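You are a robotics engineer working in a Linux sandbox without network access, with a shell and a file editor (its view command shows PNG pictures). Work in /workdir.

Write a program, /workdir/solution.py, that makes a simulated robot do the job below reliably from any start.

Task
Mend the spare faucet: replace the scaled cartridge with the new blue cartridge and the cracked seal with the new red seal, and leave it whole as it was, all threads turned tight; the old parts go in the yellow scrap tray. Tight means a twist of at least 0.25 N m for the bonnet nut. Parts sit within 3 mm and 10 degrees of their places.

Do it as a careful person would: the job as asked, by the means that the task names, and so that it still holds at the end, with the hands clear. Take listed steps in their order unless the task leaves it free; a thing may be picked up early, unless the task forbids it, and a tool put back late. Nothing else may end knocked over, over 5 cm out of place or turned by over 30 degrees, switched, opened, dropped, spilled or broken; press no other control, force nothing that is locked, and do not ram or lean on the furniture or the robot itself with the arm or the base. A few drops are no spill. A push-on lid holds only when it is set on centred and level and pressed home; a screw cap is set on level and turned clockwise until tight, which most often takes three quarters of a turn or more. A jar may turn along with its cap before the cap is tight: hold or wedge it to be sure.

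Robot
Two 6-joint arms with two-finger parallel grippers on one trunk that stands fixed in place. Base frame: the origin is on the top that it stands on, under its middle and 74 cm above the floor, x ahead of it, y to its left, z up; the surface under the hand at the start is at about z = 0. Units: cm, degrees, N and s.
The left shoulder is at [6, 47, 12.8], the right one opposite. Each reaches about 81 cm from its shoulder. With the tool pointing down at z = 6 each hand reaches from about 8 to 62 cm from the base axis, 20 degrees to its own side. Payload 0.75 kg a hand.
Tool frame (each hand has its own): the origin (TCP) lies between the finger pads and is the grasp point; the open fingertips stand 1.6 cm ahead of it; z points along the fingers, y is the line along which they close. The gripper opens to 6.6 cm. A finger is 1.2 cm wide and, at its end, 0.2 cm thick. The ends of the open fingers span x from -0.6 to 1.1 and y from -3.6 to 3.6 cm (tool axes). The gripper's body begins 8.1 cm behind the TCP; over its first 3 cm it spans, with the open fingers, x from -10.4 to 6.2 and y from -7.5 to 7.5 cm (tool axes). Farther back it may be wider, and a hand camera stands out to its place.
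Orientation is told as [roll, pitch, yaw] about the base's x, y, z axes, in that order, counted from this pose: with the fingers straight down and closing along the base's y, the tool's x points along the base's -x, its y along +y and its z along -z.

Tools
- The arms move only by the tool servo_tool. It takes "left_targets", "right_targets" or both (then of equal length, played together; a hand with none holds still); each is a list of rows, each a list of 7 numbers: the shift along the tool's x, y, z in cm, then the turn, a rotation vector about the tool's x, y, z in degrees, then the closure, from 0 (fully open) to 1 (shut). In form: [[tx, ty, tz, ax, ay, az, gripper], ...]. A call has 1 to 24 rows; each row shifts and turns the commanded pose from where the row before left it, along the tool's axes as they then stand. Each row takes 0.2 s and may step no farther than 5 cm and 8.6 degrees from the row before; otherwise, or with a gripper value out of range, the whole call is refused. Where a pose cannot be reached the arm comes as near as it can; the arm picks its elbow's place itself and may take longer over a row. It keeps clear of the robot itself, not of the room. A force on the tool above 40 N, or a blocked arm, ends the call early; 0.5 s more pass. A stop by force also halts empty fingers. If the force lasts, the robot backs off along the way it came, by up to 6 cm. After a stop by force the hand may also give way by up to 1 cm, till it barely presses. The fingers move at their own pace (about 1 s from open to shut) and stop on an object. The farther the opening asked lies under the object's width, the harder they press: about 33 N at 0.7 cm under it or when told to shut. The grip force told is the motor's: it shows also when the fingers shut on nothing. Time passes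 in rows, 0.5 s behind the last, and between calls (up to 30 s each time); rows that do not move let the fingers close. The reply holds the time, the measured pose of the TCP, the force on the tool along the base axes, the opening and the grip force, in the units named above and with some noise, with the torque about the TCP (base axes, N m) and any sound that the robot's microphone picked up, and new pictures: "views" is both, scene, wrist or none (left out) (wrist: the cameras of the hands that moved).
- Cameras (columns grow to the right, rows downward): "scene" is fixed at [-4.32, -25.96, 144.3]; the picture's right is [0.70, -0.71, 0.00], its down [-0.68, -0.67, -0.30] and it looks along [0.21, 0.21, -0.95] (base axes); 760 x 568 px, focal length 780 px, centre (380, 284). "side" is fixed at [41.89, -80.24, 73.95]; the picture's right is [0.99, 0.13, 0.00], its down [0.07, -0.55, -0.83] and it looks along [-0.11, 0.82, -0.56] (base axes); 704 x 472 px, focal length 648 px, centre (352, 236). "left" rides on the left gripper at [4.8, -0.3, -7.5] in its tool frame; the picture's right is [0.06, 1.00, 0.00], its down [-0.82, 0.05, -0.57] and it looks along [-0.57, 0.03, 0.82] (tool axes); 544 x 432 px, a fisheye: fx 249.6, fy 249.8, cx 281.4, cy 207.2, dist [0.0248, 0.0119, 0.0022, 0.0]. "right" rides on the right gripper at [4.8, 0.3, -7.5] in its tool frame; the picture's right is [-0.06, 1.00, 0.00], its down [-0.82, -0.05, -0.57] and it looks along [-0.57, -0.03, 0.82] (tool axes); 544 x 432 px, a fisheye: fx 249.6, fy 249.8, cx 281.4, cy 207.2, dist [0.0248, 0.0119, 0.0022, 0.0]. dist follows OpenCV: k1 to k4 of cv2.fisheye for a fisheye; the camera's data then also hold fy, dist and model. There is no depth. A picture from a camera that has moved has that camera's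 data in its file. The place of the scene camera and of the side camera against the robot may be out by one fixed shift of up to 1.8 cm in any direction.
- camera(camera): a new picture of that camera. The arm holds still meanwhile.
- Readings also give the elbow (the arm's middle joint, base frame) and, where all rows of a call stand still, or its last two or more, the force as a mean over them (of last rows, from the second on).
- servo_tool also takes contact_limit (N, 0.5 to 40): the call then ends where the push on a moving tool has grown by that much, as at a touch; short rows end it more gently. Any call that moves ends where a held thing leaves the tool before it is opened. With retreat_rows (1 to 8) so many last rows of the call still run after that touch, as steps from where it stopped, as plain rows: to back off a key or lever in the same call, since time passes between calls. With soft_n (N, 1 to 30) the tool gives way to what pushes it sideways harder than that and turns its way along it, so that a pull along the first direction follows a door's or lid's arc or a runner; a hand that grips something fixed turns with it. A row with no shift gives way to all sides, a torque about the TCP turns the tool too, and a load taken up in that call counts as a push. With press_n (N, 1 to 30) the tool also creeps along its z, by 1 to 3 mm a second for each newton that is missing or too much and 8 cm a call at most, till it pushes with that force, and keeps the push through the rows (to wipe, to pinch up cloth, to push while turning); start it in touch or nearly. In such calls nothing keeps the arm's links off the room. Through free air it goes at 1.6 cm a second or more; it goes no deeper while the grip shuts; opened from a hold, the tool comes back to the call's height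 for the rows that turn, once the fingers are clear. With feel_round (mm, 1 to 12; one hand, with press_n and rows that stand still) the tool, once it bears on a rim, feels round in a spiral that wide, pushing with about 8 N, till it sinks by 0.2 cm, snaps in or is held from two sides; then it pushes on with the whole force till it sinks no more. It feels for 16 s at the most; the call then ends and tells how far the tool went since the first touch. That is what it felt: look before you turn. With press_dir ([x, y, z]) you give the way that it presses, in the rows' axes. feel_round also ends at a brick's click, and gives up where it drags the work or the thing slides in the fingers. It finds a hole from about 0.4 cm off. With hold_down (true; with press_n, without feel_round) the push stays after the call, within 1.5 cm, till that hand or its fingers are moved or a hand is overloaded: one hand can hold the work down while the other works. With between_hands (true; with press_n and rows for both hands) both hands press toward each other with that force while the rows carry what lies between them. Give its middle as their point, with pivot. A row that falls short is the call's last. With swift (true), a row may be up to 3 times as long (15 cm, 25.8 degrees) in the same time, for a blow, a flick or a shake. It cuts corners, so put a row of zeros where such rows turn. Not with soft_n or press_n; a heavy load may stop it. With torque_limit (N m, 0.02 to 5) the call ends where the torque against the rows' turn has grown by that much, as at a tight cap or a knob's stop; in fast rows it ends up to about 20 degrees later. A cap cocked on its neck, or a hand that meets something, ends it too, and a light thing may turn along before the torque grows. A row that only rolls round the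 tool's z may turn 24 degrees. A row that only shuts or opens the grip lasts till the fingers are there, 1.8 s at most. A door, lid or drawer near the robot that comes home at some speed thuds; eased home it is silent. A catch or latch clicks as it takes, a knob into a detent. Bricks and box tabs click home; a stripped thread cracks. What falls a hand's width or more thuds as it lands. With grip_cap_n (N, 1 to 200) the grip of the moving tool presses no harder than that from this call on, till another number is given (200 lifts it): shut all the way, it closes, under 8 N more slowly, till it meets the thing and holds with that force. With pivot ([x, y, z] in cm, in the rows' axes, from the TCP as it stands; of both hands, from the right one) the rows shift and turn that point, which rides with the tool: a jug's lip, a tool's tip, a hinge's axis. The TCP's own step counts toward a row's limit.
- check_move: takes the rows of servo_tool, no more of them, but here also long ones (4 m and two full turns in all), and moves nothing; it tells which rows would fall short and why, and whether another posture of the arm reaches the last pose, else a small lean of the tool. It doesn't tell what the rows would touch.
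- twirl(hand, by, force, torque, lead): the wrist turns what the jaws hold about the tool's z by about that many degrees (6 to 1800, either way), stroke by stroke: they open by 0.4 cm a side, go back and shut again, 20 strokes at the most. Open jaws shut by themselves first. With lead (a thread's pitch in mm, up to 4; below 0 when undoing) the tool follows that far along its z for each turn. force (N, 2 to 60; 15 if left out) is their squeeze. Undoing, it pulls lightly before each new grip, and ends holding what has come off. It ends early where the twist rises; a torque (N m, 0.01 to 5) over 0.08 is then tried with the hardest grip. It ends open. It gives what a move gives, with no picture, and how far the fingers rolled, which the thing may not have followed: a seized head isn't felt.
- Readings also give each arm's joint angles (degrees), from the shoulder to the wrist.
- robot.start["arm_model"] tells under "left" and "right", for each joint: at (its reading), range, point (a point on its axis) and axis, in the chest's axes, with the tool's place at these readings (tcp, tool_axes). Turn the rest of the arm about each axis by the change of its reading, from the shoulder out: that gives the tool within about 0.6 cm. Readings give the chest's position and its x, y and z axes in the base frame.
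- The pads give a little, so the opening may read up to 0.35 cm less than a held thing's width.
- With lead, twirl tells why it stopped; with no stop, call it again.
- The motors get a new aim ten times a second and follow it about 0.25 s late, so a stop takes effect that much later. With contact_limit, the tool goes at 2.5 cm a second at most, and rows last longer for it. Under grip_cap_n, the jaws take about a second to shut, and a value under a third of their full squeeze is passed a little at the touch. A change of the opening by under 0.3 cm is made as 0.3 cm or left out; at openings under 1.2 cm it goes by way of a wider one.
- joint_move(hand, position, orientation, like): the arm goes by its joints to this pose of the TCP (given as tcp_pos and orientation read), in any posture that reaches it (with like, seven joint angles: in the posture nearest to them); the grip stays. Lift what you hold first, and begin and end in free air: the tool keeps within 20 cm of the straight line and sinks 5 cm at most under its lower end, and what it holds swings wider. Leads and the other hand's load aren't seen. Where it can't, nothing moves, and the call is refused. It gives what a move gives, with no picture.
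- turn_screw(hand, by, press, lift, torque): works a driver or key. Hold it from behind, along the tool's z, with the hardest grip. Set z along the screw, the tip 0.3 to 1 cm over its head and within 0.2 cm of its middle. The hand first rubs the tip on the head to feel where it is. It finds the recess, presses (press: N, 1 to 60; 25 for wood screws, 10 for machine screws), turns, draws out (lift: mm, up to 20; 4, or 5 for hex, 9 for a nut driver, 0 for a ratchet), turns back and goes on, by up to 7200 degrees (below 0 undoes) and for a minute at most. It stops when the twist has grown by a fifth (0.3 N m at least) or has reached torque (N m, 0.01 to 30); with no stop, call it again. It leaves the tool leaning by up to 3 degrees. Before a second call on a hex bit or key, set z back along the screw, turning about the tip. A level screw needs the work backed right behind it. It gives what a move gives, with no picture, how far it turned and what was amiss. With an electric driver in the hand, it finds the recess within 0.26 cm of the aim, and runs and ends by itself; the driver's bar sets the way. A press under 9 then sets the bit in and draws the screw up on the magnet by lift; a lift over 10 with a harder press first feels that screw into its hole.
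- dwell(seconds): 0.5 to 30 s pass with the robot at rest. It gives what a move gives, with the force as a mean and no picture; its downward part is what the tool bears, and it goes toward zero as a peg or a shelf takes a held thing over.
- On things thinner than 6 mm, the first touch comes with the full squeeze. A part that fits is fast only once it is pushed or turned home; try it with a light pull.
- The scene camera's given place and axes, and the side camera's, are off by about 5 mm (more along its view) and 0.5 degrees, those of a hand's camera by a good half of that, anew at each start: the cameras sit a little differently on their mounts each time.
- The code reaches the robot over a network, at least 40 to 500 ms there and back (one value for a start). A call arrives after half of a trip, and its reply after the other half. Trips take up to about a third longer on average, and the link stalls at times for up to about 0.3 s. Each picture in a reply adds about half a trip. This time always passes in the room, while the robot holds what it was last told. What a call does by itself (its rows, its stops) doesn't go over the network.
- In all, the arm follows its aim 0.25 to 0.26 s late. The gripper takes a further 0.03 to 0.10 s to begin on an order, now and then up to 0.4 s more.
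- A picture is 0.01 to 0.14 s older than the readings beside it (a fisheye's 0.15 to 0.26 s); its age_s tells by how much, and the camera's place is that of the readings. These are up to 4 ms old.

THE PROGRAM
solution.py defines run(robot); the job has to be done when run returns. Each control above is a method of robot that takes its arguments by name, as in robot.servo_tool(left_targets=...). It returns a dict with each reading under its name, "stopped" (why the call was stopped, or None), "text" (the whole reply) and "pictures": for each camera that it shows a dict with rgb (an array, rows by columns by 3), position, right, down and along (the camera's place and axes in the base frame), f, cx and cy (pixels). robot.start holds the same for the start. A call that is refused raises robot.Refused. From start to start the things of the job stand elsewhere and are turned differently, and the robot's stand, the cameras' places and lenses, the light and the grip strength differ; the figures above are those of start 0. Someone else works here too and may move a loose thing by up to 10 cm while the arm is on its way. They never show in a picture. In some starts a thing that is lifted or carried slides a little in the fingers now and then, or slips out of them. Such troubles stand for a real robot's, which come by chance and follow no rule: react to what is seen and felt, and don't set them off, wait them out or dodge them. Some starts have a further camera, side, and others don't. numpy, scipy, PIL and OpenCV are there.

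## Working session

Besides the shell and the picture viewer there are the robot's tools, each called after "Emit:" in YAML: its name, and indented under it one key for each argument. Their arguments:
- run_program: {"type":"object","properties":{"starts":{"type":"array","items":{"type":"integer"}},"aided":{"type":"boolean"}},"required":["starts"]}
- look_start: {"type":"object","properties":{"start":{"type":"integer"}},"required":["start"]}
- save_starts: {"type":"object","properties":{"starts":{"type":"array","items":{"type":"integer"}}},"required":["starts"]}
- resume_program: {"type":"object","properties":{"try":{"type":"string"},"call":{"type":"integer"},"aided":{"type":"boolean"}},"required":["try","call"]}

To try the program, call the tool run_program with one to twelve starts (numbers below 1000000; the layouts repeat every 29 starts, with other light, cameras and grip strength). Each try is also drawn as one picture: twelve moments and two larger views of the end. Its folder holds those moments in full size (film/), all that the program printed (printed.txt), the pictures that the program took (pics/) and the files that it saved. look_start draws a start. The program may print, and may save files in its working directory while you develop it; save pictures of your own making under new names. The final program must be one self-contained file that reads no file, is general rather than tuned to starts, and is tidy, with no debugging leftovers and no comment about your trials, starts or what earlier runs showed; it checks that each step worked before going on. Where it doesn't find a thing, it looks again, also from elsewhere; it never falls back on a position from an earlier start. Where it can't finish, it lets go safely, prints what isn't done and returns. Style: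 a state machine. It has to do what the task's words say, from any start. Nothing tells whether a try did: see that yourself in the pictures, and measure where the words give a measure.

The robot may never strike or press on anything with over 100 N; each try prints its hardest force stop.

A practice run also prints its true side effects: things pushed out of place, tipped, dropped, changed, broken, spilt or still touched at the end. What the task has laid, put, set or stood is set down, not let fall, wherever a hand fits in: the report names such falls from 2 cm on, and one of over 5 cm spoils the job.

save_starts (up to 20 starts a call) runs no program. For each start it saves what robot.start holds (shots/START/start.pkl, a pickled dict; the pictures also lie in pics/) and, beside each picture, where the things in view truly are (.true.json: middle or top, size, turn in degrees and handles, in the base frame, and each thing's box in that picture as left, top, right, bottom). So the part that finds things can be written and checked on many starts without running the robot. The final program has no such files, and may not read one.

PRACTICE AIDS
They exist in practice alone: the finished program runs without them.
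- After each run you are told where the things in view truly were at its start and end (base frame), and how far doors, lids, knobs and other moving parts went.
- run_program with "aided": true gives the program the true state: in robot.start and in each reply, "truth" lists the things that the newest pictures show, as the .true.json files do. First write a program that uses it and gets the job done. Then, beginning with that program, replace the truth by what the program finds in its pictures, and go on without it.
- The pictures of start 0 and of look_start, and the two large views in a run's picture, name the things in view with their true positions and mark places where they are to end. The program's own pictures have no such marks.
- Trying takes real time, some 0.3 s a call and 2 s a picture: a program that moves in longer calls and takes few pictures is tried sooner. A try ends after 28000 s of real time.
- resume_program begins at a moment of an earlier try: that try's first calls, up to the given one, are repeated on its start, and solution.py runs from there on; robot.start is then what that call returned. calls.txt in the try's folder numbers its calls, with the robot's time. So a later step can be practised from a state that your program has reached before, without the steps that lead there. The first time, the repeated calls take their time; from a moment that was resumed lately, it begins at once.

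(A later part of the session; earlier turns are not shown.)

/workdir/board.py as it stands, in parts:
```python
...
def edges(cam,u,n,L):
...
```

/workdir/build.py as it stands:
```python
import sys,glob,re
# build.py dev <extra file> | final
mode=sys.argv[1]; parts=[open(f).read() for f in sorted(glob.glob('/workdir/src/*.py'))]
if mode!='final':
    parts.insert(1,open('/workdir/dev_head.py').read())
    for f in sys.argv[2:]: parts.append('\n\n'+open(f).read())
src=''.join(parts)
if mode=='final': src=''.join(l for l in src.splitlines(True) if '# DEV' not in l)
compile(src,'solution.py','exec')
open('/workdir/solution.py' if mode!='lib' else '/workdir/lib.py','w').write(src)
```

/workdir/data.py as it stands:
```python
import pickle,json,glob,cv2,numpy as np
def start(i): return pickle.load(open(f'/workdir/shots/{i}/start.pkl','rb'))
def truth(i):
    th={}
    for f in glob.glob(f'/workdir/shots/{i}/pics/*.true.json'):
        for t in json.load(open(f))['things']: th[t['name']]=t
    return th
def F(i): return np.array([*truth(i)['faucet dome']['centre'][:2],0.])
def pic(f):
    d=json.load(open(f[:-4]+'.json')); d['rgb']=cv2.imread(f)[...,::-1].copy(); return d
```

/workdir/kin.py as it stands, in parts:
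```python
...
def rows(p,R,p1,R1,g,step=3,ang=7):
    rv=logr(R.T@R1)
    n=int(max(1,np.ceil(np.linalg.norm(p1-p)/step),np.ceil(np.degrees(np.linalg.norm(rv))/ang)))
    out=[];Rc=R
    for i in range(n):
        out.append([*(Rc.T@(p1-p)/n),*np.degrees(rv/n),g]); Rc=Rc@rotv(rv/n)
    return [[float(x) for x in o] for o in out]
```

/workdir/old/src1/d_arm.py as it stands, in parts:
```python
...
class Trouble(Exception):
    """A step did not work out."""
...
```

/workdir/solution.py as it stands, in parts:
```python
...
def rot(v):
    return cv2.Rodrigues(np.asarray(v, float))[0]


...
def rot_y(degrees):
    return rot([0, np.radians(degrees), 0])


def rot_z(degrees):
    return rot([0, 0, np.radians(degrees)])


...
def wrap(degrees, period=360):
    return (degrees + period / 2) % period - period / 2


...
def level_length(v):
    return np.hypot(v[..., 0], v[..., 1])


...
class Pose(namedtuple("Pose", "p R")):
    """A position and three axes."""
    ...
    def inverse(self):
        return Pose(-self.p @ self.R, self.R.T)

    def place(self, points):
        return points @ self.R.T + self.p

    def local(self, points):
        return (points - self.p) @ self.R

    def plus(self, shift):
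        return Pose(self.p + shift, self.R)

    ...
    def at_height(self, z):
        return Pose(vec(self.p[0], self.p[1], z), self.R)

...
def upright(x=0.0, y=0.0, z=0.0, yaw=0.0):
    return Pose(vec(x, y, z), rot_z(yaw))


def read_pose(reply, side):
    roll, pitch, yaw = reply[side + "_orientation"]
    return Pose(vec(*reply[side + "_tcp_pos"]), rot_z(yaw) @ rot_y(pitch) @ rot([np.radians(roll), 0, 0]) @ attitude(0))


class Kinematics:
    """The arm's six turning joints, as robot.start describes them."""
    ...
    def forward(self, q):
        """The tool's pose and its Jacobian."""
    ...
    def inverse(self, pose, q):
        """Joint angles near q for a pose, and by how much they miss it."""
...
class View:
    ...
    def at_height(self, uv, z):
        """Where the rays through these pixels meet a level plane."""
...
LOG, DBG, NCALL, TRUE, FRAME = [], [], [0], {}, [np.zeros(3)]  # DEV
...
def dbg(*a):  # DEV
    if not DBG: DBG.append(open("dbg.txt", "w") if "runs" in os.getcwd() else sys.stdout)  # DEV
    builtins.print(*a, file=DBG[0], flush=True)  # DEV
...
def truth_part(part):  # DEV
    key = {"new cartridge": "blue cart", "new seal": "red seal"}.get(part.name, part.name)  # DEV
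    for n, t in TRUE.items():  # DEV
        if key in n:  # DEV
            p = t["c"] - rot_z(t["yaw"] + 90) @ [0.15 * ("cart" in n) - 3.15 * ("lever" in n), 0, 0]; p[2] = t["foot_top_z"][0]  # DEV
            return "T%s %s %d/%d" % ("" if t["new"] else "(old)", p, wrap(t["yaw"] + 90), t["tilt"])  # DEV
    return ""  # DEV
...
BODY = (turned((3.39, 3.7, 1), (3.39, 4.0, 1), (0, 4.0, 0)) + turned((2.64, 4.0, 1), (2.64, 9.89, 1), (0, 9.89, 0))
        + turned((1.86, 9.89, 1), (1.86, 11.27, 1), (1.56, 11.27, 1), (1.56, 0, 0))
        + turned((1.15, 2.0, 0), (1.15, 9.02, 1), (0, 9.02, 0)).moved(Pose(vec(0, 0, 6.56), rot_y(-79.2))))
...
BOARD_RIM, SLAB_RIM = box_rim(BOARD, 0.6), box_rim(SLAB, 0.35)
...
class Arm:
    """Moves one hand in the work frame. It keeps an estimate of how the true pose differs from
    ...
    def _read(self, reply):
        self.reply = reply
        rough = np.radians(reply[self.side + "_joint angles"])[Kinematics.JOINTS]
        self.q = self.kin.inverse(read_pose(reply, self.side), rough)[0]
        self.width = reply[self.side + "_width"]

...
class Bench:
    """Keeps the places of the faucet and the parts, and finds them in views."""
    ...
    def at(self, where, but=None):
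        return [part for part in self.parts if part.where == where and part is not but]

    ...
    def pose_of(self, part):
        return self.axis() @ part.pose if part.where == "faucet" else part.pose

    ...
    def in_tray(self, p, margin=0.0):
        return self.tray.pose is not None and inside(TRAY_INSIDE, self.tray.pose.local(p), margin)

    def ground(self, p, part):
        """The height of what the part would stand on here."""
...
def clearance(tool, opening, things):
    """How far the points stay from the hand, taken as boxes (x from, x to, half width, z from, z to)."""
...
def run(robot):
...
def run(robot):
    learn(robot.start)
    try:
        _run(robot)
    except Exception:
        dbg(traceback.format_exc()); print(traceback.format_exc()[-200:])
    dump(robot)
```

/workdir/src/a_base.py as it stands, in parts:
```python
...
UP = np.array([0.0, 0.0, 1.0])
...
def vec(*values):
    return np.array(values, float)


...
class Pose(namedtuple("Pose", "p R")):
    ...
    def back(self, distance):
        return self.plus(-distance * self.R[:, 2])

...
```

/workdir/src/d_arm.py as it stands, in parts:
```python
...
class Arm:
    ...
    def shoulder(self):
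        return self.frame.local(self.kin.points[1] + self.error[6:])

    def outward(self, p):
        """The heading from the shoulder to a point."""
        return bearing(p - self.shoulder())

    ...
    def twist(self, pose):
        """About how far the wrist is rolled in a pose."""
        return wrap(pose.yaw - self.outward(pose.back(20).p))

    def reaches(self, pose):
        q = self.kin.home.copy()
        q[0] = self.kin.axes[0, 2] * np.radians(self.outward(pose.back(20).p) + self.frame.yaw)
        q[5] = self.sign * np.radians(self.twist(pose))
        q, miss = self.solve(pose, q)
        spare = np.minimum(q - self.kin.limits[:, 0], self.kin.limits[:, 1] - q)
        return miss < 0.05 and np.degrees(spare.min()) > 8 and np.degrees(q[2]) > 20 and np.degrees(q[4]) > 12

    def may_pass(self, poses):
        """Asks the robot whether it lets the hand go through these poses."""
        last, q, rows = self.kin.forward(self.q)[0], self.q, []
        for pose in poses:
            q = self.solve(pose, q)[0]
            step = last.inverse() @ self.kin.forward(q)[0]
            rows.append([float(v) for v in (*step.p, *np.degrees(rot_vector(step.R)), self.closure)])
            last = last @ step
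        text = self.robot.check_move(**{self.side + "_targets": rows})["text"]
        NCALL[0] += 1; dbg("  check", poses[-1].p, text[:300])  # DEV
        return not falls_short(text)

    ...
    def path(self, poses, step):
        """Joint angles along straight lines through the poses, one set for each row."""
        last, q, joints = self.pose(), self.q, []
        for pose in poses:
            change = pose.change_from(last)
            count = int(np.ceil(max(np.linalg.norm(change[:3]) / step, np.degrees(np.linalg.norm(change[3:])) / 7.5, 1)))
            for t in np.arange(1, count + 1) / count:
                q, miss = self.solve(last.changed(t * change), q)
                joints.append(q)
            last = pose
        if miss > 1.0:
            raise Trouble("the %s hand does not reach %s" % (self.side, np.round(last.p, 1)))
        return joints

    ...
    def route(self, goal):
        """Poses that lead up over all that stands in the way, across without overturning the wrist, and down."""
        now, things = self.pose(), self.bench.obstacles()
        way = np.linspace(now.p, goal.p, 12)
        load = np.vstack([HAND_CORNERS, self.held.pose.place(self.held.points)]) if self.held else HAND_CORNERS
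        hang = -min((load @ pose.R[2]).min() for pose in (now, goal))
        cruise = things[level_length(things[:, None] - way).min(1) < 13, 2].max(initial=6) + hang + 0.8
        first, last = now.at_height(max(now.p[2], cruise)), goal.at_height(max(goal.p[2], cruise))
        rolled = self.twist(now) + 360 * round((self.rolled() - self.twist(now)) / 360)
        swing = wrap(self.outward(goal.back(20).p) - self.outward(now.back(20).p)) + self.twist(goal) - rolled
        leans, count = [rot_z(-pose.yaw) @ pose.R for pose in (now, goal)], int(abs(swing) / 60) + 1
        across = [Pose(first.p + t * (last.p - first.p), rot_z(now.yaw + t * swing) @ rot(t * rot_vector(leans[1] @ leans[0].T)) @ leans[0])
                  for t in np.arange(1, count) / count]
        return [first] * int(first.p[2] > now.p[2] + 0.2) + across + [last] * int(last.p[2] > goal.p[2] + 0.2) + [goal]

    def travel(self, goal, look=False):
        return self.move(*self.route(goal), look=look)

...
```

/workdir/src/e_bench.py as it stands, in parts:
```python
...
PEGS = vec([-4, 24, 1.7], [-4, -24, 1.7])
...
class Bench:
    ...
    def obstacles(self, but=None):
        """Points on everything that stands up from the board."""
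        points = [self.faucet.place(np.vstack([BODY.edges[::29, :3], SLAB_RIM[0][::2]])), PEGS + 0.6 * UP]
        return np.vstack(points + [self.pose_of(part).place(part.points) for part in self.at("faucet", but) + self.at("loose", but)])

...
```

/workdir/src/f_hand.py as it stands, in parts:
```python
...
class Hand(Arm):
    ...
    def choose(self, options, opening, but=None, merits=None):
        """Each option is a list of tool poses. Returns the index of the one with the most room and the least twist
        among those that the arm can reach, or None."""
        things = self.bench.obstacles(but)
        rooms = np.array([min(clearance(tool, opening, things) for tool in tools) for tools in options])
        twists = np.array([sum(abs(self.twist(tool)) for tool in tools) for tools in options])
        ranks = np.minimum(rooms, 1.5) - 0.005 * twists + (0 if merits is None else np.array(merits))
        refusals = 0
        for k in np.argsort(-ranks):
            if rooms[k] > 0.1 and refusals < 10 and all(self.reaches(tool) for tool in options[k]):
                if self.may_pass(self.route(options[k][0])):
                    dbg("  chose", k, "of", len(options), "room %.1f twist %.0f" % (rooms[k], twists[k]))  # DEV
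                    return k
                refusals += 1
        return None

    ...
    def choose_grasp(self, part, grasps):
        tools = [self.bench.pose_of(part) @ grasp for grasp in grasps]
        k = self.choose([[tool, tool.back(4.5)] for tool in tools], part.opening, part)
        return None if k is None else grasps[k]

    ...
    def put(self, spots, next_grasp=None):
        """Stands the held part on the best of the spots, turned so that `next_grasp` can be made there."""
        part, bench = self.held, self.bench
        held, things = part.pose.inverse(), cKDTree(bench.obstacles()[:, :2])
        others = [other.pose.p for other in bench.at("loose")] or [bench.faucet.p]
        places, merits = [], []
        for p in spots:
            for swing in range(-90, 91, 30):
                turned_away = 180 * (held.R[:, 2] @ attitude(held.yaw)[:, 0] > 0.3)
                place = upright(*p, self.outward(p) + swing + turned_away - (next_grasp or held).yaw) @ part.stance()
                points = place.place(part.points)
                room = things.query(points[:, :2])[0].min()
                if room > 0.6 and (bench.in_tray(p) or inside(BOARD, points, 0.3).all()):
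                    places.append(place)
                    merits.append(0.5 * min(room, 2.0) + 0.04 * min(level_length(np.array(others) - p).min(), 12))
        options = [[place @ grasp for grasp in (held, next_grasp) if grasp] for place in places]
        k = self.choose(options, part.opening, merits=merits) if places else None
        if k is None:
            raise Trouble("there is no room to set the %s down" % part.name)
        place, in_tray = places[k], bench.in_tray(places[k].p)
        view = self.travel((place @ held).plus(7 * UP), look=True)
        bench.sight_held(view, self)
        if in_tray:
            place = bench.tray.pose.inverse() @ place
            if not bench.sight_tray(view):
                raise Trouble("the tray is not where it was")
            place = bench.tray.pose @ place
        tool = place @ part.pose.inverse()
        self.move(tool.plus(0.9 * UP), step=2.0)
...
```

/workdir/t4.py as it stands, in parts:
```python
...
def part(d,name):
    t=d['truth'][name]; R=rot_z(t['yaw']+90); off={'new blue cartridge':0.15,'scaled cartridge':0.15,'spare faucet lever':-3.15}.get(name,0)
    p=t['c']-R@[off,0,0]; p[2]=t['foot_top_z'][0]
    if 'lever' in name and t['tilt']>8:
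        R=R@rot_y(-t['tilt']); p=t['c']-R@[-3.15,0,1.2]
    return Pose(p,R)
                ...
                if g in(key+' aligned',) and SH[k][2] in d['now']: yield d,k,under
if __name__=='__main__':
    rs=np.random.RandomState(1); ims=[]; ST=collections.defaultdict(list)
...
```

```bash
            part.pose = next((upright(*p) for p in bench.tinted_spots(views, part)), None)
        hand = self.use()
        if hand.side == "left":
            hand.find_tray()
        else:
            hand.find(bench.cartridge)
        return "lever_off"

    # ---- taking it apart

    def park(self, hand, part, heading):
        """Takes a part off the faucet and stands it on the board."""
        if part.where is None:
            hand.find(part)
        if part.where == "faucet":
            hand.take(part, part.grasp(heading, hand.lean()))
            hand.pull_off()
        if part.where == "hand":
            hand.put(self.bench.board_spots(hand.sign))

    def lever_off(self):
        self.park(self.use(), self.bench.lever, 0)
        return "dome_off"

    def dome_off(self):
        hand = self.use()
        self.park(hand, self.bench.dome, hand.facing())
        return "undo_nut"

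    def undo_nut(self):
        hand = self.use()
        hand.enter_nut()
        try:
            for _ in range(6 if self.visits["nut_off"] == 0 else 2):
                hand.regrip_nut(-self.STROKE)
                hand.roll(self.STROKE)
        finally:
            hand.leave_nut()
        return "nut_off"

    def nut_off(self):
        hand, nut = self.use(), self.bench.nut
        if nut.where == "faucet":
            hand.take(nut, nut.grasp(hand.facing(), hand.lean()))
            before = hand.foot()
            hand.renew(hand.raise_by(0.9, step=0.25))
            if hand.carried().p[2] - hand.bench.axis().p[2] < before + 0.3:
                hand.sink(hand.fitting(before))
                hand.release("faucet")
                return "undo_nut"
            hand.pull_off()
        self.park(hand, nut, hand.facing())
        return "scrap_seal"

    def scrap(self, hand, part):
        """Sees to it that a part which is off the faucet ends in the tray."""
        if part.where is None:
            hand.find(part)
        if part.where == "loose" and not self.bench.in_tray(part.pose.p, 0.8):
            self.pick_up(hand, part, [part.grasp(heading, 15) for heading in range(0, 360, part.symmetry or 15)])
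        if part.where == "hand":
            hand.find_tray()
            hand.put(self.bench.tray_spots())
        if part.where != "loose" or not self.bench.in_tray(part.pose.p, 0.8):
            raise Trouble("the %s is not seen in the tray" % part.name)

    def scrap_seal(self):
        hand, bench = self.use("left"), self.bench
        seal, cartridge = bench.old_seal, bench.old_cartridge
        if seal.where == "faucet":
            grasp = seal.grasp(hand.facing(), hand.lean() - 6)
            hand.approach(seal, grasp)
            for _ in range(6):
                hand.renew(hand.look())
                hand.settle(bench.pose_of(seal) @ grasp, 0.12, 0.05)
                if not hand.seize(seal, grasp):
                    grasp = grasp.plus(-0.12 * UP)
                    continue
                view = hand.raise_by(1.3, step=0.3)
                foot, share = bench.gauge(view, cartridge, cartridge.seat, cartridge.seat + 1.2, seal.bulk(hand.pose()))
                if foot < cartridge.seat + 0.45 or share < 0.2:
                    break
                hand.sink(bench.axis() @ upright(z=seal.seat - 0.2) @ grasp)
                hand.release("faucet")
                seal.pose, grasp = upright(z=seal.seat), grasp.plus(0.12 * UP)
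            else:
                raise Trouble("the cracked seal does not come off alone")
            hand.pull_off()
        self.scrap(hand, seal)
        return "scrap_cartridge"

    def scrap_cartridge(self):
        hand, part = self.use("left"), self.bench.old_cartridge
        if part.where == "faucet":
            hand.take(part, part.grasp(-90, hand.lean()))
            hand.pull_off()
        self.scrap(hand, part)
        return "ready_cartridge"

    # ---- building it up

    def pick_up(self, hand, part, grasps):
        """Lifts a loose part by one of the grasps; one that has fallen over is stood up first."""
        if part.pose.tilt > 45:
            self.stand_up(hand, part)
        hand.take(part, hand.choose_grasp(part, grasps))
        hand.raise_by(3.0)

    def stand_up(self, hand, part):
        hold, width = (5.0, 1.92) if part.solid is CARTRIDGE else (part.hold, part.width)
        turns = [attitude(bearing(part.pose.R[:, 2]) + swing, lean) for swing, lean in ((180, 35), (0, -35))]
        grasps = [part.pose.inverse() @ Pose(part.pose.place(hold * UP) - R @ PAD, R) for R in turns]
        hand.take(part, hand.choose_grasp(part, grasps), width)
        hand.raise_by(3.0)
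        hand.put(self.bench.board_spots(hand.sign))
        part.where = None
        hand.find(part)

    def ready_cartridge(self):
        """Has the new cartridge stand so that the hand can take it with the lug turned as the faucet needs it."""
        hand, part = self.use("right"), self.bench.cartridge
        if part.where == "hand":
            hand.put(self.bench.board_spots(hand.sign))
        if part.where is None:
            hand.find(part)
        if part.where == "faucet":
            return "fit_cartridge"
        if part.pose.tilt > 45:
            self.stand_up(hand, part)
        hand.find_lug(part)
        wanted = part.grasp(90, hand.lean())
        if hand.choose_grasp(part, [wanted]):
            return "fit_cartridge"
        self.pick_up(hand, part, [part.grasp(heading, lean) for heading in (0, 90, 180, 270) for lean in (15, 0)])
        hand.put(self.bench.board_spots(hand.sign), wanted)
        return "ready_cartridge"

    def refit(self, hand, part, grasps):
        """Brings a part onto the faucet and lets it go there."""
        if part.where is None:
            hand.find(part)
        if part.where == "loose":
            self.pick_up(hand, part, grasps)
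        if part.where == "faucet" and part.pose.p[2] > part.sunk:
            hand.take(part, part.grasp(grasps[0].yaw if part.symmetry else hand.facing(), hand.lean()))
            hand.pull_off()
        if part.where == "hand":
            hand.fit()
            hand.press(6)
            hand.follow([hand.q])
            hand.release("faucet")

    def any_heading(self, hand, part):
        return [part.grasp(heading, hand.lean()) for heading in range(0, 360, 15)]

    def fit_cartridge(self):
        hand, part = self.use("right"), self.bench.cartridge
        if part.where is None or (part.where == "hand" and self.visits["fit_cartridge"] % 3 == 0):
            return "ready_cartridge"
        self.refit(hand, part, [part.grasp(90, hand.lean())])
        if hand.seated(part) is False:
            hand.tamp(part, 0, 15)
            if not hand.seated(part):
                raise Trouble("the new cartridge is not home")
        part.pose = upright(z=part.seat)
        return "fit_seal"

    def fit_seal(self):
        hand, part = self.use("right"), self.bench.seal
        self.refit(hand, part, self.any_heading(hand, part))
        if not hand.seated(part):
            hand.tamp(part, 2.3, 12)
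            if not hand.seated(part):
                part.where, part.pose = None, self.bench.pose_of(part)
                raise Trouble("the new seal is not home")
        part.pose = upright(z=part.seat)
        return "nut_on"

    def nut_on(self):
        hand = self.use()
        self.refit(hand, self.bench.nut, self.any_heading(hand, self.bench.nut))
        return "tighten_nut"

    def tighten_nut(self):
        hand, nut = self.use(), self.bench.nut
        hand.enter_nut()
        try:
            for _ in range(9):
                foot = hand.regrip_nut(self.STROKE)
                if hand.roll(-self.STROKE, pace=10, torque_limit=0.3):
                    continue
                note("stop", hand)  # DEV
                if foot > nut.seat + 0.35:
                    hand.roll(self.STROKE)
                    continue
                hand.regrip_nut(0)
                if not hand.roll(-16, pace=1.5, torque_limit=0.33):
                    note("tight", hand)  # DEV
                    torque_test(hand)  # DEV
                    nut.pose = upright(z=nut.seat)
                    return "dome_on"
                note("not tight", hand)  # DEV
        finally:
            hand.leave_nut()
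        raise Trouble("the nut does not get tight")

    def snap_on(self, hand, part, grasps, opening):
        """Fits a part and presses it till it snaps."""
        if part.where != "faucet":
            hand.heard = ""
        self.refit(hand, part, grasps)
        for force in (26, 30, 30):
            if "snap" not in hand.heard:
                hand.tamp(part, opening, force)
        if hand.seated(part) is False or "snap" not in hand.heard:
            raise Trouble("the %s does not snap home" % part.name)
        part.pose = upright(z=part.seat)

    def dome_on(self):
        hand = self.use()
        self.snap_on(hand, self.bench.dome, self.any_heading(hand, self.bench.dome), 2.9)
        return "lever_on"

    def lever_on(self):
        hand = self.use()
        self.snap_on(hand, self.bench.lever, [self.bench.lever.grasp(0, hand.lean())], 1.3)
        return "check"

    def check(self):
        hand, bench = self.use("left"), self.bench
        for part in (bench.old_seal, bench.old_cartridge):
            if part.where == "loose":
                view = hand.overlook(part.pose.p, 14)
                if not bench.sight_loose(view, part):
                    part.where = None
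                if not bench.sight_tray(view):
                    hand.find_tray()
            self.scrap(hand, part)
        hand.rest()
        return "done"

    # ---- after trouble

    def recover(self):
        for hand in self.hands.values():
            if hand.held is None and hand.closure > 0.99:
                hand.grip(min(max(hand.width, hand.held_width) + 1.4, FULL_OPEN))

    def give_up(self, state):
        for hand in self.hands.values():
            for step in (lambda: hand.held and hand.put(self.bench.board_spots(hand.sign)), hand.rest):
                try:
                    step()
                except (Trouble, self.robot.Refused) as trouble:
                    print("while letting go:", trouble)
        names = list(self.STEPS)
        print("Not done:", "; ".join(self.STEPS[name] for name in names[names.index(state):]))


def run(robot):
    job, state = Job(robot), "survey"
    while state != "done":
        job.visits[state] += 1
        if job.visits[state] > 7:
            return job.give_up(state)
        try:
            entered(job, state)  # DEV
            job.recover()
            state = getattr(job, state)()
        except (Trouble, robot.Refused) as trouble:
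            print("%s: %s" % (job.STEPS[state], trouble))
            dbg("TROUBLE", state, trouble)  # DEV
    print("The faucet is mended.")
E
cat > dev_tail.py <<'E'
def entered(job, state):
    dbg("######", state, job.visits[state], "t", max([h.reply["t"] for h in job.hands.values()], default=0), "#%d" % NCALL[0])
    LOG.append(("note", "state " + state))
def torque_test(hand):
    if START % 2: return
    hand.regrip_nut(0)
    for k in range(9):
        hand.send([[0, 0, 0, 0, 0, 2.5, 1.0]] + hand.still(2))
        note("torque %d roll %.1f" % (k, hand.rolled()), hand)
        if level_length(hand.pose().p - hand.bench.axis().p) > 0.55: break
    hand.renew(hand.look())
_run = run
def run(robot):
    learn(robot.start)
    try:
        _run(robot)
    except Exception:
        dbg(traceback.format_exc()); print(traceback.format_exc()[-200:])
    dump(robot)
E
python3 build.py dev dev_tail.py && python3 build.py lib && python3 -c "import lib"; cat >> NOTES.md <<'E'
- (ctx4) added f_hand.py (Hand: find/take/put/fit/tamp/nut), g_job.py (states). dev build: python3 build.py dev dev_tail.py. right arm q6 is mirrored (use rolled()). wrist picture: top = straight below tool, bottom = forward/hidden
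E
```

```text
(no output)
```

```bash
cd /workdir; cp fake.py old/fake_old.py; cat > fake.py <<'E'
"""Kinematic stand-in with perfect sight, for dry runs: catches crashes, unreachable poses, lack of room, bad rows."""
import numpy as np, os, sys, json, importlib.util, io, time, traceback
from scipy.spatial.transform import Rotation as Rot
import data
class Refused(Exception): pass
class Fake:
    Refused=Refused
    def __init__(s,i,L,seed=None):
        s.L=L; s.start=data.start(i); T=data.truth(i); s.F=data.F(i); s.notes=[]
        s.kin={h:L.Kinematics(s.start,h) for h in ('left','right')}; s.q={h:s.kin[h].home.copy() for h in s.kin}
        s.c={h:s.kin[h].forward(s.q[h])[0] for h in s.kin}; s.w={h:6.6 for h in s.kin}; s.t=0; s.n=0; s.pics=0
        s.b=b=L.Bench(); b.tray.where,b.tray.pose='loose',L.upright(8,20.5,.87); b.seal.where,b.seal.pose='loose',L.upright(-4,-24,1.7)
        c=[t for n,t in T.items() if 'blue cart' in n][0]; p=np.array(c['centre'])-s.F; s.rng=np.random.RandomState(seed or 0); s.seed=seed
        b.cartridge.where='loose'
        yaw=c['yaw']+90 if seed is None else s.rng.uniform(0,360)
        b.cartridge.pose=L.upright(p[0],p[1],c['foot_top_z'][0],yaw) if c['tilt']<5 else L.Pose(p+[3.75,0,0],L.rot_z(180)@L.rot_y(90)@L.rot_z(70))
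        s.held={h:None for h in s.kin}; s.turns=0.; s.heard=''
    def tool(s,h): return s.kin[h].forward(s.q[h])[0].plus(-s.F)
    def world(s,part):
        if part.where=='hand': return s.tool([h for h in s.held if s.held[h] is part][0])@part.pose
        return s.b.pose_of(part)
    def twin(s,part): return [p for p in s.b.parts if p.name==part.name][0]
    def rep(s,views=None,stopped=None):
        r=dict(s.start); r['t']=round(s.t,1); r['text']=s.heard; s.heard=''; r['stopped']=stopped; s.n+=1
        for h in s.kin:
            p,R=s.kin[h].forward(s.q[h])[0]; r[h+'_tcp_pos']=list(p); r[h+'_orientation']=list(Rot.from_matrix(R@np.diag([-1,1,-1])).as_euler('xyz',degrees=True))
            r[h+'_joint angles']=list(np.degrees(np.insert(s.q[h],2,0))); r[h+'_width']=s.w[h]
        s.pics+=bool(views); return r
    def say(s,*a):
        a=' '.join(str(x) for x in a)
        if not s.notes or s.notes[-1][:22]!=a[:22]: s.notes.append(a); s.L.dbg('!!!',a)
    def floor(s,part,pose):
        if np.hypot(*pose.p[:2])<1: return 10.9 if part is s.b.nut else part.seat
        return s.b.ground(pose.p,part)
    def servo_tool(s,left_targets=None,right_targets=None,views=None,**k):
        L,b=s.L,s.b; h,rows=('left',left_targets) if left_targets else ('right',right_targets); stopped=None
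        assert 1<=len(rows)<=24; json.dumps([rows,k])
        if k.get('press_n',0)>20: s.heard='heard: snap'
        for r in rows:
            assert np.linalg.norm(r[:3])<=5 and np.linalg.norm(r[3:6])<=(24 if r[3]==r[4]==0 else 8.6) and 0<=r[6]<=1,r
            s.c[h]=goal=s.c[h]@L.Pose(np.array(r[:3]),L.rot(np.radians(r[3:6]))); part=s.held[h]; s.t+=.2
            if part and r[6]<.99:
                pose=s.world(part); s.held[h]=None; on=np.hypot(*pose.p[:2])<1; low=pose.place(part.points)[:,2].min()-s.floor(part,pose)
                if low>.4: s.say('dropped',part.name,low)
                if on and part.symmetry and abs(L.wrap(pose.yaw))>8: s.say('WRONG YAW',part.name,pose.yaw)
                part.where,part.pose=('faucet',L.upright(z=pose.p[2])) if on else ('loose',pose); part=None
            if part is b.nut and np.hypot(*s.world(part).p[:2])<1 and s.world(part).p[2]<11 and abs(r[5])>.5 and r[3]==0:
                s.turns=min(s.turns-r[5]/360,4.4)
                if s.turns<0 and 'torque_limit' in k: s.turns=0; stopped='torque'; s.c[h]=s.kin[h].forward(s.q[h])[0]; break
                part.pose=(s.tool(h).inverse()@s.world(part).at_height(10.3+s.turns*.6/4.4))
            elif part:
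                pose=goal.plus(-s.F)@part.pose; low=pose.place(part.points)[:,2].min()-s.floor(part,pose)
                if part is b.nut and s.turns<4.39: goal=goal.at_height(s.tool(h).p[2])
                elif low<0: goal=goal.plus(-low*L.UP)
            s.q[h],m=s.kin[h].inverse(goal,s.q[h]); lim=s.kin[h].limits
            if m>0.5 or (s.q[h]<lim[:,0]).any() or (s.q[h]>lim[:,1]).any(): s.say('short',h,round(m,2),(goal.p-s.F).round(1),np.degrees(s.q[h]).round())
            if abs(np.degrees(s.q[h][4]))<7: s.say('singular',h,(goal.p-s.F).round(1),np.degrees(s.q[h]).round())
            t=s.tool(h)
            if not part:
                s.w[h]=6.6*(1-r[6])
                if r[6]>.99:
                    best=[(L.level_length(b.pose_of(p).local(t.place(p.pad))),abs(b.pose_of(p).local(t.place(p.pad))[2]-p.hold),p) for p in b.parts[:-1] if p.where in('faucet','loose')]
                    best=sorted([x for x in best if x[0]<.5 and x[1]<(1.8 if x[2].height>7 else .8)],key=lambda x:b.parts.index(x[2]))
                    if best: p=best[0][2]; p.pose,p.where=t.inverse()@b.pose_of(p),'hand'; s.held[h]=p; s.w[h]=1.9 if p.height>7 and best[0][1]>1 else p.width-.1
            for p in b.at('loose')+b.at('faucet')+[None]:
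                pts=b.pose_of(p).place(p.points) if p else np.vstack([L.BODY.edges[::29,:3],L.SLAB_RIM[0]])
                near=np.abs(t.local(pts)[:,1])<s.w[h]/2+.25; near&=t.local(pts)[:,2]>-5
                if (~near).any() and L.clearance(t,s.w[h],pts[~near])<.01 and not (p and p.where=='faucet' and np.hypot(*t.p[:2])<1.5): s.say('hand hits',p.name if p else 'body',t.p.round(1))
                if part and np.hypot(*s.world(part).p[:2])>.6 and np.linalg.norm(s.world(part).place(part.points)[:,None]-pts,axis=-1).min()<.3 and not (p is b.tray and b.in_tray(s.world(part).p,1.5)): s.say('load hits',p.name if p else 'body',t.p.round(1))
            if t.place(L.HAND_CORNERS)[:,2].min()<0: s.say('floor',t.p.round(1))
        s.t+=0.6+.2*bool(views); return s.rep(views,stopped)
    def camera(s,camera): s.t+=0.3; return s.rep(True)
    def check_move(s,**k):
        s.t+=.2; rows=list(k.values())[0]; assert len(rows)<=24; return dict(text='fine')
def load(i,seed):
    sp=importlib.util.spec_from_file_location('sol',os.environ.get('SOL','/workdir/solution.py')); L=importlib.util.module_from_spec(sp); sp.loader.exec_module(L)
    L.Arm.FRICTION=np.zeros(6)+1e-4; L.dump=lambda r:None; f=Fake(i,L,seed); L.START=1; B=L.Bench
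    class V:
        def __init__(s,p=None): s.pose=L.upright(); s.marks=np.ones(3)*50
        def posed(s,p): return s
    L.View=V; L.find_board=lambda v:(L.upright(*f.F),.9); L.Arm.look=lambda s,p=None:V(); L.logged=lambda *a:None
    B.sight_faucet=lambda s,v,c=None:True
    def loose(s,v,part,slack=.5):
        t=f.twin(part); w=f.world(t)
        if np.linalg.norm(w.p-part.pose.p)>1.5: return False
        part.pose=part.pose.plus(w.p-part.pose.p); return True
    B.sight_loose=loose
    def held(s,v,arm): arm.held.pose=L.Pose(f.twin(arm.held).pose.p,arm.held.pose.R)
    B.sight_held=held
    B.sight_lug=lambda s,v,pose:.5*round(np.cos(np.radians(pose.yaw-f.world(f.b.cartridge).yaw)))
    B.gauge=lambda s,v,part,*a,**k:(f.world(f.twin(part)).p[2],.6*(np.hypot(*f.world(f.twin(part)).p[:2])<1))
    B.tinted_spots=lambda s,v,part:[f.world(f.twin(part)).place(L.UP*2)]
    def search(s,v,part,c,r):
        w=f.world(f.twin(part)); ok=L.level_length(w.p-c)<r+2.5
        return (w@L.upright(yaw=-90*(w.yaw%360//90)) if part.symmetry==90 and w.tilt<5 else w),.6*ok
    B.search=search
    def tray(s,v,anew=False): s.tray.where,s.tray.pose='loose',f.b.tray.pose; return True
    B.sight_tray=tray
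    return L,f
def one(a):
    i,seed=(int(a),None) if ':' not in a else [int(x) for x in a.split(':')]
    L,f=load(i,seed); out=io.StringIO(); L.DBG[:]=[out]; t0=time.process_time(); so=sys.stdout; sys.stdout=pr=io.StringIO()
    L.run(f); sys.stdout=so; open('/tmp/fake_%s.txt'%a,'w').write(out.getvalue())
    park=[l.split('[')[1].split(']')[0].split()[:2]+[l.split('] ')[1].split()[0]] for l in out.getvalue().splitlines() if l.startswith('== down')]
    return '@@ %s t %.0f calls %d pics %d cpu %.0f | %s | %s | %s'%(a,f.t,f.n,f.pics,time.process_time()-t0,' '.join('%.0f,%.0f%s'%(float(x),float(y),h) for x,y,h in park),pr.getvalue().strip().replace('\n',' / ')[-330:].replace('The faucet is mended.','OK'),f.notes[:5] or '')
if __name__=='__main__':
    os.environ['OMP_NUM_THREADS']='1'
    from multiprocessing import Pool
    for r in Pool(min(os.cpu_count(),8)).imap(one,sys.argv[1:]): print(r,flush=True)
E
nproc; OMP_NUM_THREADS=1 OPENBLAS_NUM_THREADS=1 python3 fake.py 3 23 8
```

```text
2
@@ 3 t 212 calls 117 pics 47 cpu 2 | -5,12h-81 -8,25h-38 12,10h-98 9,20h-30 6,24h-27 | hand cannot get at the new seal / fit the new seal: the right hand cannot get at the new seal / fit the new seal: the right hand cannot get at the new seal / fit the new seal: the right hand cannot get at the new seal / Not done: fit the new seal; put the nut on; tighten the nut; put the dome on; put the lever on; check the work | 
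@@ 23 t 212 calls 116 pics 46 cpu 2 | 12,-13h30 12,-25h16 -0,-14h38 9,20h-14 6,24h-43 | hand cannot get at the new seal / fit the new seal: the right hand cannot get at the new seal / fit the new seal: the right hand cannot get at the new seal / fit the new seal: the right hand cannot get at the new seal / Not done: fit the new seal; put the nut on; tighten the nut; put the dome on; put the lever on; check the work | 
@@ 8 t 270 calls 146 pics 59 cpu 4 | -3,12h-60 -8,25h-53 0,25h-12 7,20h-11 10,24h-34 12,-10h76 12,-10h-103 | hand cannot get at the new seal / fit the new seal: the right hand cannot get at the new seal / fit the new seal: the right hand cannot get at the new seal / fit the new seal: the right hand cannot get at the new seal / Not done: fit the new seal; put the nut on; tighten the nut; put the dome on; put the lever on; check the work | 
```

```bash
cd /workdir; python3 - <<'E'
def sub(f,a,b,n=1):
    s=open(f).read(); assert s.count(a)>=1,(f,a); open(f,'w').write(s.replace(a,b) if n==0 else s.replace(a,b,n))
sub('src/e_bench.py','''        points = [self.faucet.place(np.vstack([BODY.edges[::29, :3], SLAB_RIM[0][::2]])), PEGS + 0.6 * UP]
''','''        pegs = [peg + 0.6 * UP for peg in PEGS if not (but and but.where == "loose" and level_length(peg - but.pose.p) < 1.2)]
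        points = [self.faucet.place(np.vstack([BODY.edges[::29, :3], SLAB_RIM[0][::2]])), *pegs]
''')
E
python3 build.py dev dev_tail.py; export OMP_NUM_THREADS=1 OPENBLAS_NUM_THREADS=1; python3 fake.py $(seq 0 28) | cut -c1-330
```

```text
@@ 0 t 415 calls 229 pics 83 cpu 4 | -5,12h-76 -8,25h-28 12,10h-93 8,20h-24 6,24h-20 | OK | 
@@ 1 t 421 calls 231 pics 84 cpu 4 | -3,12h-60 -8,25h-53 0,25h-12 7,20h-11 10,24h-34 | OK | 
@@ 2 t 420 calls 231 pics 83 cpu 4 | 12,-23h25 -8,-18h48 0,-25h0 9,21h20 6,17h-45 | OK | 
@@ 3 t 413 calls 230 pics 84 cpu 4 | -5,12h-81 -8,25h-38 12,10h-98 9,20h-30 6,24h-27 | OK | 
@@ 4 t 338 calls 203 pics 87 cpu 9 | -5,12h-81 -8,25h-38 12,10h-98 9,20h-30 6,24h-27 12,-10h76 12,-10h46 12,-10h46 12,-10h46 12,-10h46 12,-10h46 12,-10h46 12,-10h46 | .3] / get the new cartridge ready: the right hand does not reach [ 11.9 -17.   15.3] / get the new cartridge ready: the right hand does not reach [ 11.9 -17.   15.
@@ 5 t 407 calls 229 pics 83 cpu 4 | -3,13h-53 -8,25h-45 0,24h-8 9,21h-34 6,17h-41 | OK | 
@@ 6 t 405 calls 228 pics 83 cpu 4 | -5,12h-83 -8,25h-35 12,10h-97 8,20h-28 6,24h-23 | OK | 
@@ 7 t 413 calls 230 pics 84 cpu 4 | -5,12h-81 -8,25h-38 12,10h-98 9,20h-30 6,24h-27 | OK | 
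@@ 8 t 470 calls 259 pics 96 cpu 5 | -3,12h-60 -8,25h-53 0,25h-12 7,20h-11 10,24h-34 12,-10h76 12,-10h-103 | OK | 
@@ 9 t 417 calls 231 pics 83 cpu 4 | -3,12h-60 -8,25h-53 0,25h-12 7,20h-11 10,24h-34 | OK | 
@@ 10 t 418 calls 231 pics 83 cpu 4 | -3,12h-60 -8,25h-53 0,25h-12 7,20h-11 10,24h-34 | OK | 
@@ 11 t 422 calls 232 pics 84 cpu 4 | -3,12h-60 -8,25h-53 0,25h-12 7,20h-11 10,24h-34 | OK | 
@@ 12 t 417 calls 230 pics 84 cpu 4 | -5,12h-83 -8,25h-35 12,10h-97 8,20h-28 6,24h-23 | OK | 
@@ 13 t 421 calls 231 pics 82 cpu 4 | 12,-13h35 12,-25h22 -0,-14h44 9,21h20 6,17h-45 | OK | 
@@ 14 t 409 calls 229 pics 83 cpu 4 | -5,12h-81 -8,25h-38 12,10h-98 9,20h-30 6,24h-27 | OK | 
@@ 15 t 194 calls 103 pics 43 cpu 5 | -5,12h-76 -8,25h-28 12,10h-93 8,20h-24 6,24h-20 | 7 -11.2  15.3] / get the new cartridge ready: the right hand does not reach [  7.7 -11.2  15.3] / while letting go: the right hand does not reach [  7.7 -11.2  15.3] / Not done: get the new cartridge ready; fit the new cartridge; fit the new 
@@ 16 t 410 calls 229 pics 83 cpu 4 | -3,12h-60 -8,25h-53 0,25h-12 7,20h-11 10,24h-34 | OK | 
@@ 17 t 417 calls 231 pics 83 cpu 4 | -3,12h-60 -8,25h-53 0,25h-12 7,20h-11 10,24h-34 | OK | 
@@ 18 t 471 calls 259 pics 96 cpu 5 | -3,13h-53 -8,25h-45 0,24h-8 7,20h-7 10,24h-30 12,-10h72 12,-10h-167 | OK | 
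@@ 19 t 418 calls 231 pics 83 cpu 4 | -3,12h-60 -8,25h-53 0,25h-12 7,20h-11 10,24h-34 | OK | 
@@ 20 t 410 calls 229 pics 83 cpu 4 | -3,12h-60 -8,25h-53 0,25h-12 7,20h-11 10,24h-34 | OK | 
@@ 21 t 415 calls 230 pics 83 cpu 4 | 12,-13h35 12,-25h22 -0,-16h42 9,21h20 6,17h-45 | OK | 
@@ 22 t 417 calls 230 pics 83 cpu 4 | -3,12h-60 -8,25h-53 0,25h-12 7,20h-11 10,24h-34 | OK | 
@@ 23 t 411 calls 229 pics 83 cpu 4 | 12,-13h30 12,-25h16 -0,-14h38 9,20h-14 6,24h-43 | OK | 
@@ 24 t 416 calls 230 pics 83 cpu 4 | -3,12h-60 -8,25h-53 0,25h-12 7,20h-11 10,24h-34 | OK | 
@@ 25 t 407 calls 229 pics 83 cpu 4 | -5,12h-81 -8,25h-38 12,10h-98 9,20h-30 6,24h-27 | OK | 
@@ 26 t 408 calls 229 pics 83 cpu 4 | -3,12h-60 -8,25h-53 0,25h-12 7,20h-11 10,24h-34 | OK | 
@@ 27 t 410 calls 229 pics 83 cpu 4 | -3,12h-60 -8,25h-53 0,25h-12 7,20h-11 10,24h-34 | OK | 
@@ 28 t 422 calls 232 pics 84 cpu 4 | -3,12h-60 -8,25h-53 0,25h-12 7,20h-11 10,24h-34 | OK | 
```

```bash
cd /workdir; grep -n -A28 "ready_cartridge 1" /tmp/fake_15.txt | cut -c1-170; grep -n -A40 "ready_cartridge 1" /tmp/fake_4.txt | cut -c1-170
```

```text
73:###### ready_cartridge 1 t 166.4 #8
74-== find new cartridge t 0.0 #8 r [ -4.43 -56.93  32.51] h0 l0 w 6.6 F [-0.3, -0.4, -0.3] 0.0
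75-  check [ -5.08 -14.21  18.25] fine
76-  chose 0 of 45 room 9.9 twist 0
77-  check [ -2.29 -12.33  11.52] fine
78-  chose 0 of 8 room 6.2 twist 105
79-  check [ -4.33 -13.11  11.52] fine
80-  chose 1 of 8 room 7.5 twist 6
81-  check [ -3.58 -11.43   8.3 ] fine
82-  chose 7 of 8 room 3.9 twist 9
83-  settle [ 0.01 -0.    0.01] [ 0.01  0.01 -0.01]
84-== seized new cartridge t 187.0 #12 r [ -3.58 -11.42   8.29] h66 l0 w 0.8 F [-0.3, -0.4, -0.3] 0.0
85-  check [  7.46 -11.7    8.26] fine
86-  chose 964 of 1317 room 4.2 twist 187
87-TROUBLE ready_cartridge the right hand does not reach [  7.5 -11.7  15.3]
88-###### ready_cartridge 2 t 189.2 #13
89-  check [  7.68 -11.16   8.26] fine
90-  chose 964 of 1318 room 3.5 twist 0
91-TROUBLE ready_cartridge the right hand does not reach [  7.7 -11.2  15.3]
92-###### ready_cartridge 3 t 189.2 #14
93-  check [  7.68 -11.16   8.26] fine
94-  chose 964 of 1318 room 3.5 twist 0
95-TROUBLE ready_cartridge the right hand does not reach [  7.7 -11.2  15.3]
96-###### ready_cartridge 4 t 189.2 #15
97-  check [  7.68 -11.16   8.26] fine
98-  chose 964 of 1318 room 3.5 twist 0
99-TROUBLE ready_cartridge the right hand does not reach [  7.7 -11.2  15.3]
100-###### ready_cartridge 5 t 189.2 #16
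101-  check [  7.68 -11.16   8.26] fine
73:###### ready_cartridge 1 t 168.4 #8
74-== find new cartridge t 2.4 #8 r [-10.53 -47.    26.01] h0 l0 w 6.6 F [0.6, 1.3, 0.6] -0.03
75-  check [-16.35 -25.6   18.25] fine
76-  chose 0 of 45 room 9.9 twist 0
77-  check [-18.85 -23.     1.88] fine
78-  chose 1 of 2 room 9.9 twist 168
79-  settle [0.   0.01 0.01] [ 0.01 -0.    0.  ]
80-== seized new cartridge t 182.2 #10 r [-18.85 -23.01   1.88] h-180 l34 w 1.9 F [0.6, 1.3, 0.6] -0.03
81-  check [ 11.88 -10.46   6.57] fine
82-  chose 1231 of 1318 room 3.6 twist 41
83-  settle [-0.    0.01  0.01] [ 0.01 -0.    0.01]
84-  sink [-0.    0.01  0.01]
85-  sink [-0.    0.01 -0.4 ]
86-== down new cartridge t 195.8 #11 r [ 11.88 -10.47   6.58] h76 l54 w 1.9 F [0.6, 1.3, 0.6] -0.03
87-== find new cartridge t 198.4 #11 r [ 10.89 -14.45   9.44] h76 l54 w 3.4 F [0.6, 1.3, 0.6] -0.03
88-  check [ 10.01 -12.08  18.25] fine
89-  chose 0 of 45 room 9.7 twist 0
90-  check [10.72 -9.15 11.49] fine
91-  chose 1 of 8 room 5.1 twist 90
92-  check [ 11.14 -11.29  11.5 ] fine
93-  chose 1 of 8 room 7.0 twist 12
94-  check [12.05 -9.94  8.32] fine
95-  chose 6 of 8 room 4.4 twist 22
96-  settle [0.   0.   0.01] [ 0.02  0.01 -0.01]
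97-== seized new cartridge t 215.0 #15 r [12.05 -9.95  8.31] h56 l14 w 0.8 F [0.6, 1.3, 0.6] -0.03
98-  check [ 11.92 -17.01   8.31] fine
99-  chose 1263 of 1317 room 7.5 twist 188
100-TROUBLE ready_cartridge the right hand does not reach [ 11.9 -17.   15.3]
101-###### ready_cartridge 2 t 217.2 #16
102-  check [12.06 -9.94  8.31] fine
103-  chose 1230 of 1318 room 4.4 twist 0
104-  settle [ 0.   -0.    0.01] [0.01 0.   0.  ]
105-  sink [0.01 0.   0.01]
106-  sink [ 0.01  0.   -0.4 ]
107-== down new cartridge t 223.6 #17 r [12.05 -9.95  8.31] h46 l14 w 0.8 F [0.6, 1.3, 0.6] -0.03
108-  check [ 10.92 -11.12  11.49] fine
109-  chose 1 of 8 room 6.8 twist 0
110-  check [12.05 -9.94  8.32] fine
111-  chose 6 of 8 room 4.4 twist 0
112-  settle [-0.  0.  0.] [ 0.01  0.   -0.  ]
113-== seized new cartridge t 233.4 #19 r [12.05 -9.95  8.32] h46 l14 w 0.8 F [0.6, 1.3, 0.6] -0.03
```

```bash
cd /workdir; cat > ed.py <<'E'
def sub(f,a,b,n=1):
    f='/workdir/src/'+f if '/' not in f else f
    s=open(f).read(); assert s.count(a)>=1,(f,a); assert n==0 or s.count(a)==1,('ambiguous',f,a); open(f,'w').write(s.replace(a,b))
E
python3 - <<'E'
from ed import sub
f='d_arm.py'
sub(f,'''    def may_pass(self, poses):
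        """Asks the robot whether it lets the hand go through these poses."""
        last, q, rows''','''    def eased(self, pose):
        """The pose, leaned outward if the arm needs that to reach it."""
        across = rot_z(self.outward(pose.p)) @ vec(0, -1, 0)
        leaned = (Pose(pose.p, rot(np.radians(lean) * across) @ pose.R) for lean in (0, 10, 20, 30))
        return next(filter(self.reaches, leaned), pose)

    def may_pass(self, poses):
        """Tells whether the joints can follow through these poses and the robot lets them."""
        try:
            self.path(poses, 4.0)
        except Trouble:
            return False
        last, q, rows''')
sub(f,'''                joints.append(q)
            last = pose
        if miss > 1.0:
            raise Trouble("the %s hand does not reach %s" % (self.side, np.round(last.p, 1)))
''','''                joints.append(q)
            if miss > 1.0 or np.any(np.abs(q - self.kin.limits.mean(1)) > np.ptp(self.kin.limits, axis=1) / 2):
                raise Trouble("the %s hand does not reach %s" % (self.side, np.round(pose.p, 1)))
            last = pose
''')
sub(f,'''        return [first] * int(first.p[2] > now.p[2] + 0.2) + across + [last] * int(last.p[2] > goal.p[2] + 0.2) + [goal]
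''','''        via = [first] * int(first.p[2] > now.p[2] + 0.2) + across + [last] * int(last.p[2] > goal.p[2] + 0.2)
        return [self.eased(pose) for pose in via] + [goal]
''')
f='f_hand.py'
sub(f,'''        rooms = np.array([min(clearance(tool, opening, things) for tool in tools) for tools in options])
        twists = np.array([sum(abs(self.twist(tool)) for tool in tools) for tools in options])
''','''        rooms = np.array([min(clearance(tool, opening, things) for tool in tools) for tools in options])
        twists = np.array([max(abs(self.twist(tool)) for tool in tools) for tools in options])
''')
sub(f,'''            if rooms[k] > 0.1 and refusals < 10 and all(self.reaches(tool) for tool in options[k]):
                if self.may_pass(self.route(options[k][0])):''','''            tools = options[k]
            if rooms[k] > 0.1 and refusals < 12 and all(self.reaches(tool.back(up)) for tool in tools for up in (0, 5)):
                if self.may_pass(self.route(tools[0].back(5)) + tools[:1]):''')
sub(f,'''        k = self.choose([[tool, tool.back(4.5)] for tool in tools], part.opening, part)''','''        k = self.choose([[tool] for tool in tools], part.opening, part)''')
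sub(f,'''                    merits.append(0.5 * min(room, 2.0) + 0.04 * min(level_length(np.array(others) - p).min(), 12))''','''                    apart, far = level_length(others - p).min(), level_length(p - self.shoulder())
                    merits.append(0.5 * min(room, 2.0) + 0.04 * min(apart, 12) - 0.05 * max(far - 44, 0))''')
sub(f,'''        others = [other.pose.p for other in bench.at("loose")] or [bench.faucet.p]''','''        others = np.array([bench.faucet.p] + [other.pose.p for other in bench.at("loose")])''')
sub(f,'''        view = self.travel((place @ held).plus(7 * UP), look=True)''','''        view = self.travel(self.eased((place @ held).plus(7 * UP)), look=True)''')
E
python3 build.py dev dev_tail.py; export OMP_NUM_THREADS=1 OPENBLAS_NUM_THREADS=1; python3 fake.py $(seq 0 28) | cut -c1-330
```

```text
@@ 0 t 415 calls 229 pics 83 cpu 4 | -5,12h-76 -8,25h-28 10,10h-94 8,20h-24 6,24h-20 | OK | 
@@ 1 t 420 calls 231 pics 84 cpu 4 | -5,12h-61 -8,25h-53 -1,21h-19 7,20h-11 10,24h-34 | OK | 
@@ 2 t 418 calls 231 pics 83 cpu 4 | 10,-24h24 -8,-18h48 12,-18h60 8,21h19 6,17h-45 | OK | 
@@ 3 t 413 calls 230 pics 84 cpu 4 | -5,12h-81 -8,25h-38 0,25h0 9,20h-30 6,24h-27 | OK | 
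@@ 4 t 466 calls 257 pics 96 cpu 5 | -5,12h-81 -8,25h-38 0,25h0 9,20h-30 6,24h-27 1,-20h77 2,-20h-42 | OK | 
@@ 5 t 407 calls 229 pics 83 cpu 3 | -3,13h-53 -8,25h-45 0,24h-8 7,20h-7 9,24h-31 | OK | 
@@ 6 t 405 calls 228 pics 83 cpu 4 | -5,12h-83 -8,25h-35 12,10h-97 8,20h-28 6,24h-23 | OK | 
@@ 7 t 413 calls 230 pics 84 cpu 4 | -5,12h-81 -8,25h-38 0,25h0 9,20h-30 6,24h-27 | OK | 
@@ 8 t 469 calls 258 pics 96 cpu 5 | -5,12h-61 -8,25h-53 -1,21h-19 7,20h-11 10,24h-34 12,-22h66 12,-21h-233 | OK | 
@@ 9 t 416 calls 231 pics 83 cpu 4 | -5,12h-61 -8,25h-53 -1,21h-19 7,20h-11 10,24h-34 | OK | 
@@ 10 t 417 calls 231 pics 83 cpu 4 | -5,12h-61 -8,25h-53 -2,21h-19 7,20h-11 10,24h-34 | OK | 
@@ 11 t 421 calls 232 pics 84 cpu 4 | -5,12h-61 -8,25h-53 -1,21h-19 7,20h-11 10,24h-34 | OK | 
@@ 12 t 417 calls 230 pics 84 cpu 4 | -5,12h-83 -8,25h-35 12,10h-97 8,20h-28 6,24h-23 | OK | 
@@ 13 t 420 calls 231 pics 82 cpu 4 | 7,-17h34 -4,-14h49 12,-25h22 8,21h19 6,17h-45 | OK | 
@@ 14 t 409 calls 229 pics 83 cpu 3 | -5,12h-81 -8,25h-38 0,25h0 9,20h-30 6,24h-27 | OK | 
@@ 15 t 442 calls 243 pics 90 cpu 4 | -5,12h-76 -8,25h-28 10,10h-94 8,20h-24 6,24h-20 -8,-18h-208 | OK | 
@@ 16 t 409 calls 229 pics 83 cpu 4 | -5,12h-61 -8,25h-53 -1,21h-19 7,20h-11 10,24h-34 | OK | 
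@@ 17 t 416 calls 231 pics 83 cpu 4 | -5,12h-61 -8,25h-53 -2,21h-19 7,20h-11 10,24h-34 | OK | 
@@ 18 t 466 calls 257 pics 96 cpu 5 | -3,13h-53 -8,25h-45 0,24h-8 7,20h-7 9,24h-31 9,-24h61 9,-24h-58 | OK | 
@@ 19 t 417 calls 231 pics 83 cpu 4 | -5,12h-61 -8,25h-53 -1,21h-19 7,20h-11 10,24h-34 | OK | 
@@ 20 t 409 calls 229 pics 83 cpu 3 | -5,12h-61 -8,25h-53 -1,21h-19 7,20h-11 10,24h-34 | OK | 
@@ 21 t 415 calls 230 pics 83 cpu 4 | 7,-17h34 -5,-14h49 12,-25h22 8,21h19 6,17h-45 | OK | 
@@ 22 t 416 calls 230 pics 83 cpu 4 | -5,12h-61 -8,25h-53 -2,21h-19 7,20h-11 10,24h-34 | OK | 
@@ 23 t 412 calls 229 pics 83 cpu 4 | 12,-20h23 2,-14h37 -0,-25h22 8,20h-15 6,24h-43 | OK | 
@@ 24 t 415 calls 230 pics 83 cpu 4 | -5,12h-61 -8,25h-53 -1,21h-19 7,20h-11 10,24h-34 | OK | 
@@ 25 t 407 calls 229 pics 83 cpu 3 | -5,12h-81 -8,25h-38 0,25h0 9,20h-30 6,24h-27 | OK | 
@@ 26 t 407 calls 229 pics 83 cpu 3 | -5,12h-61 -8,25h-53 -2,21h-19 7,20h-11 10,24h-34 | OK | 
@@ 27 t 409 calls 229 pics 83 cpu 4 | -5,12h-61 -8,25h-53 -1,21h-19 7,20h-11 10,24h-34 | OK | 
@@ 28 t 421 calls 232 pics 84 cpu 4 | -5,12h-61 -8,25h-53 -1,21h-19 7,20h-11 10,24h-34 | OK | 
```

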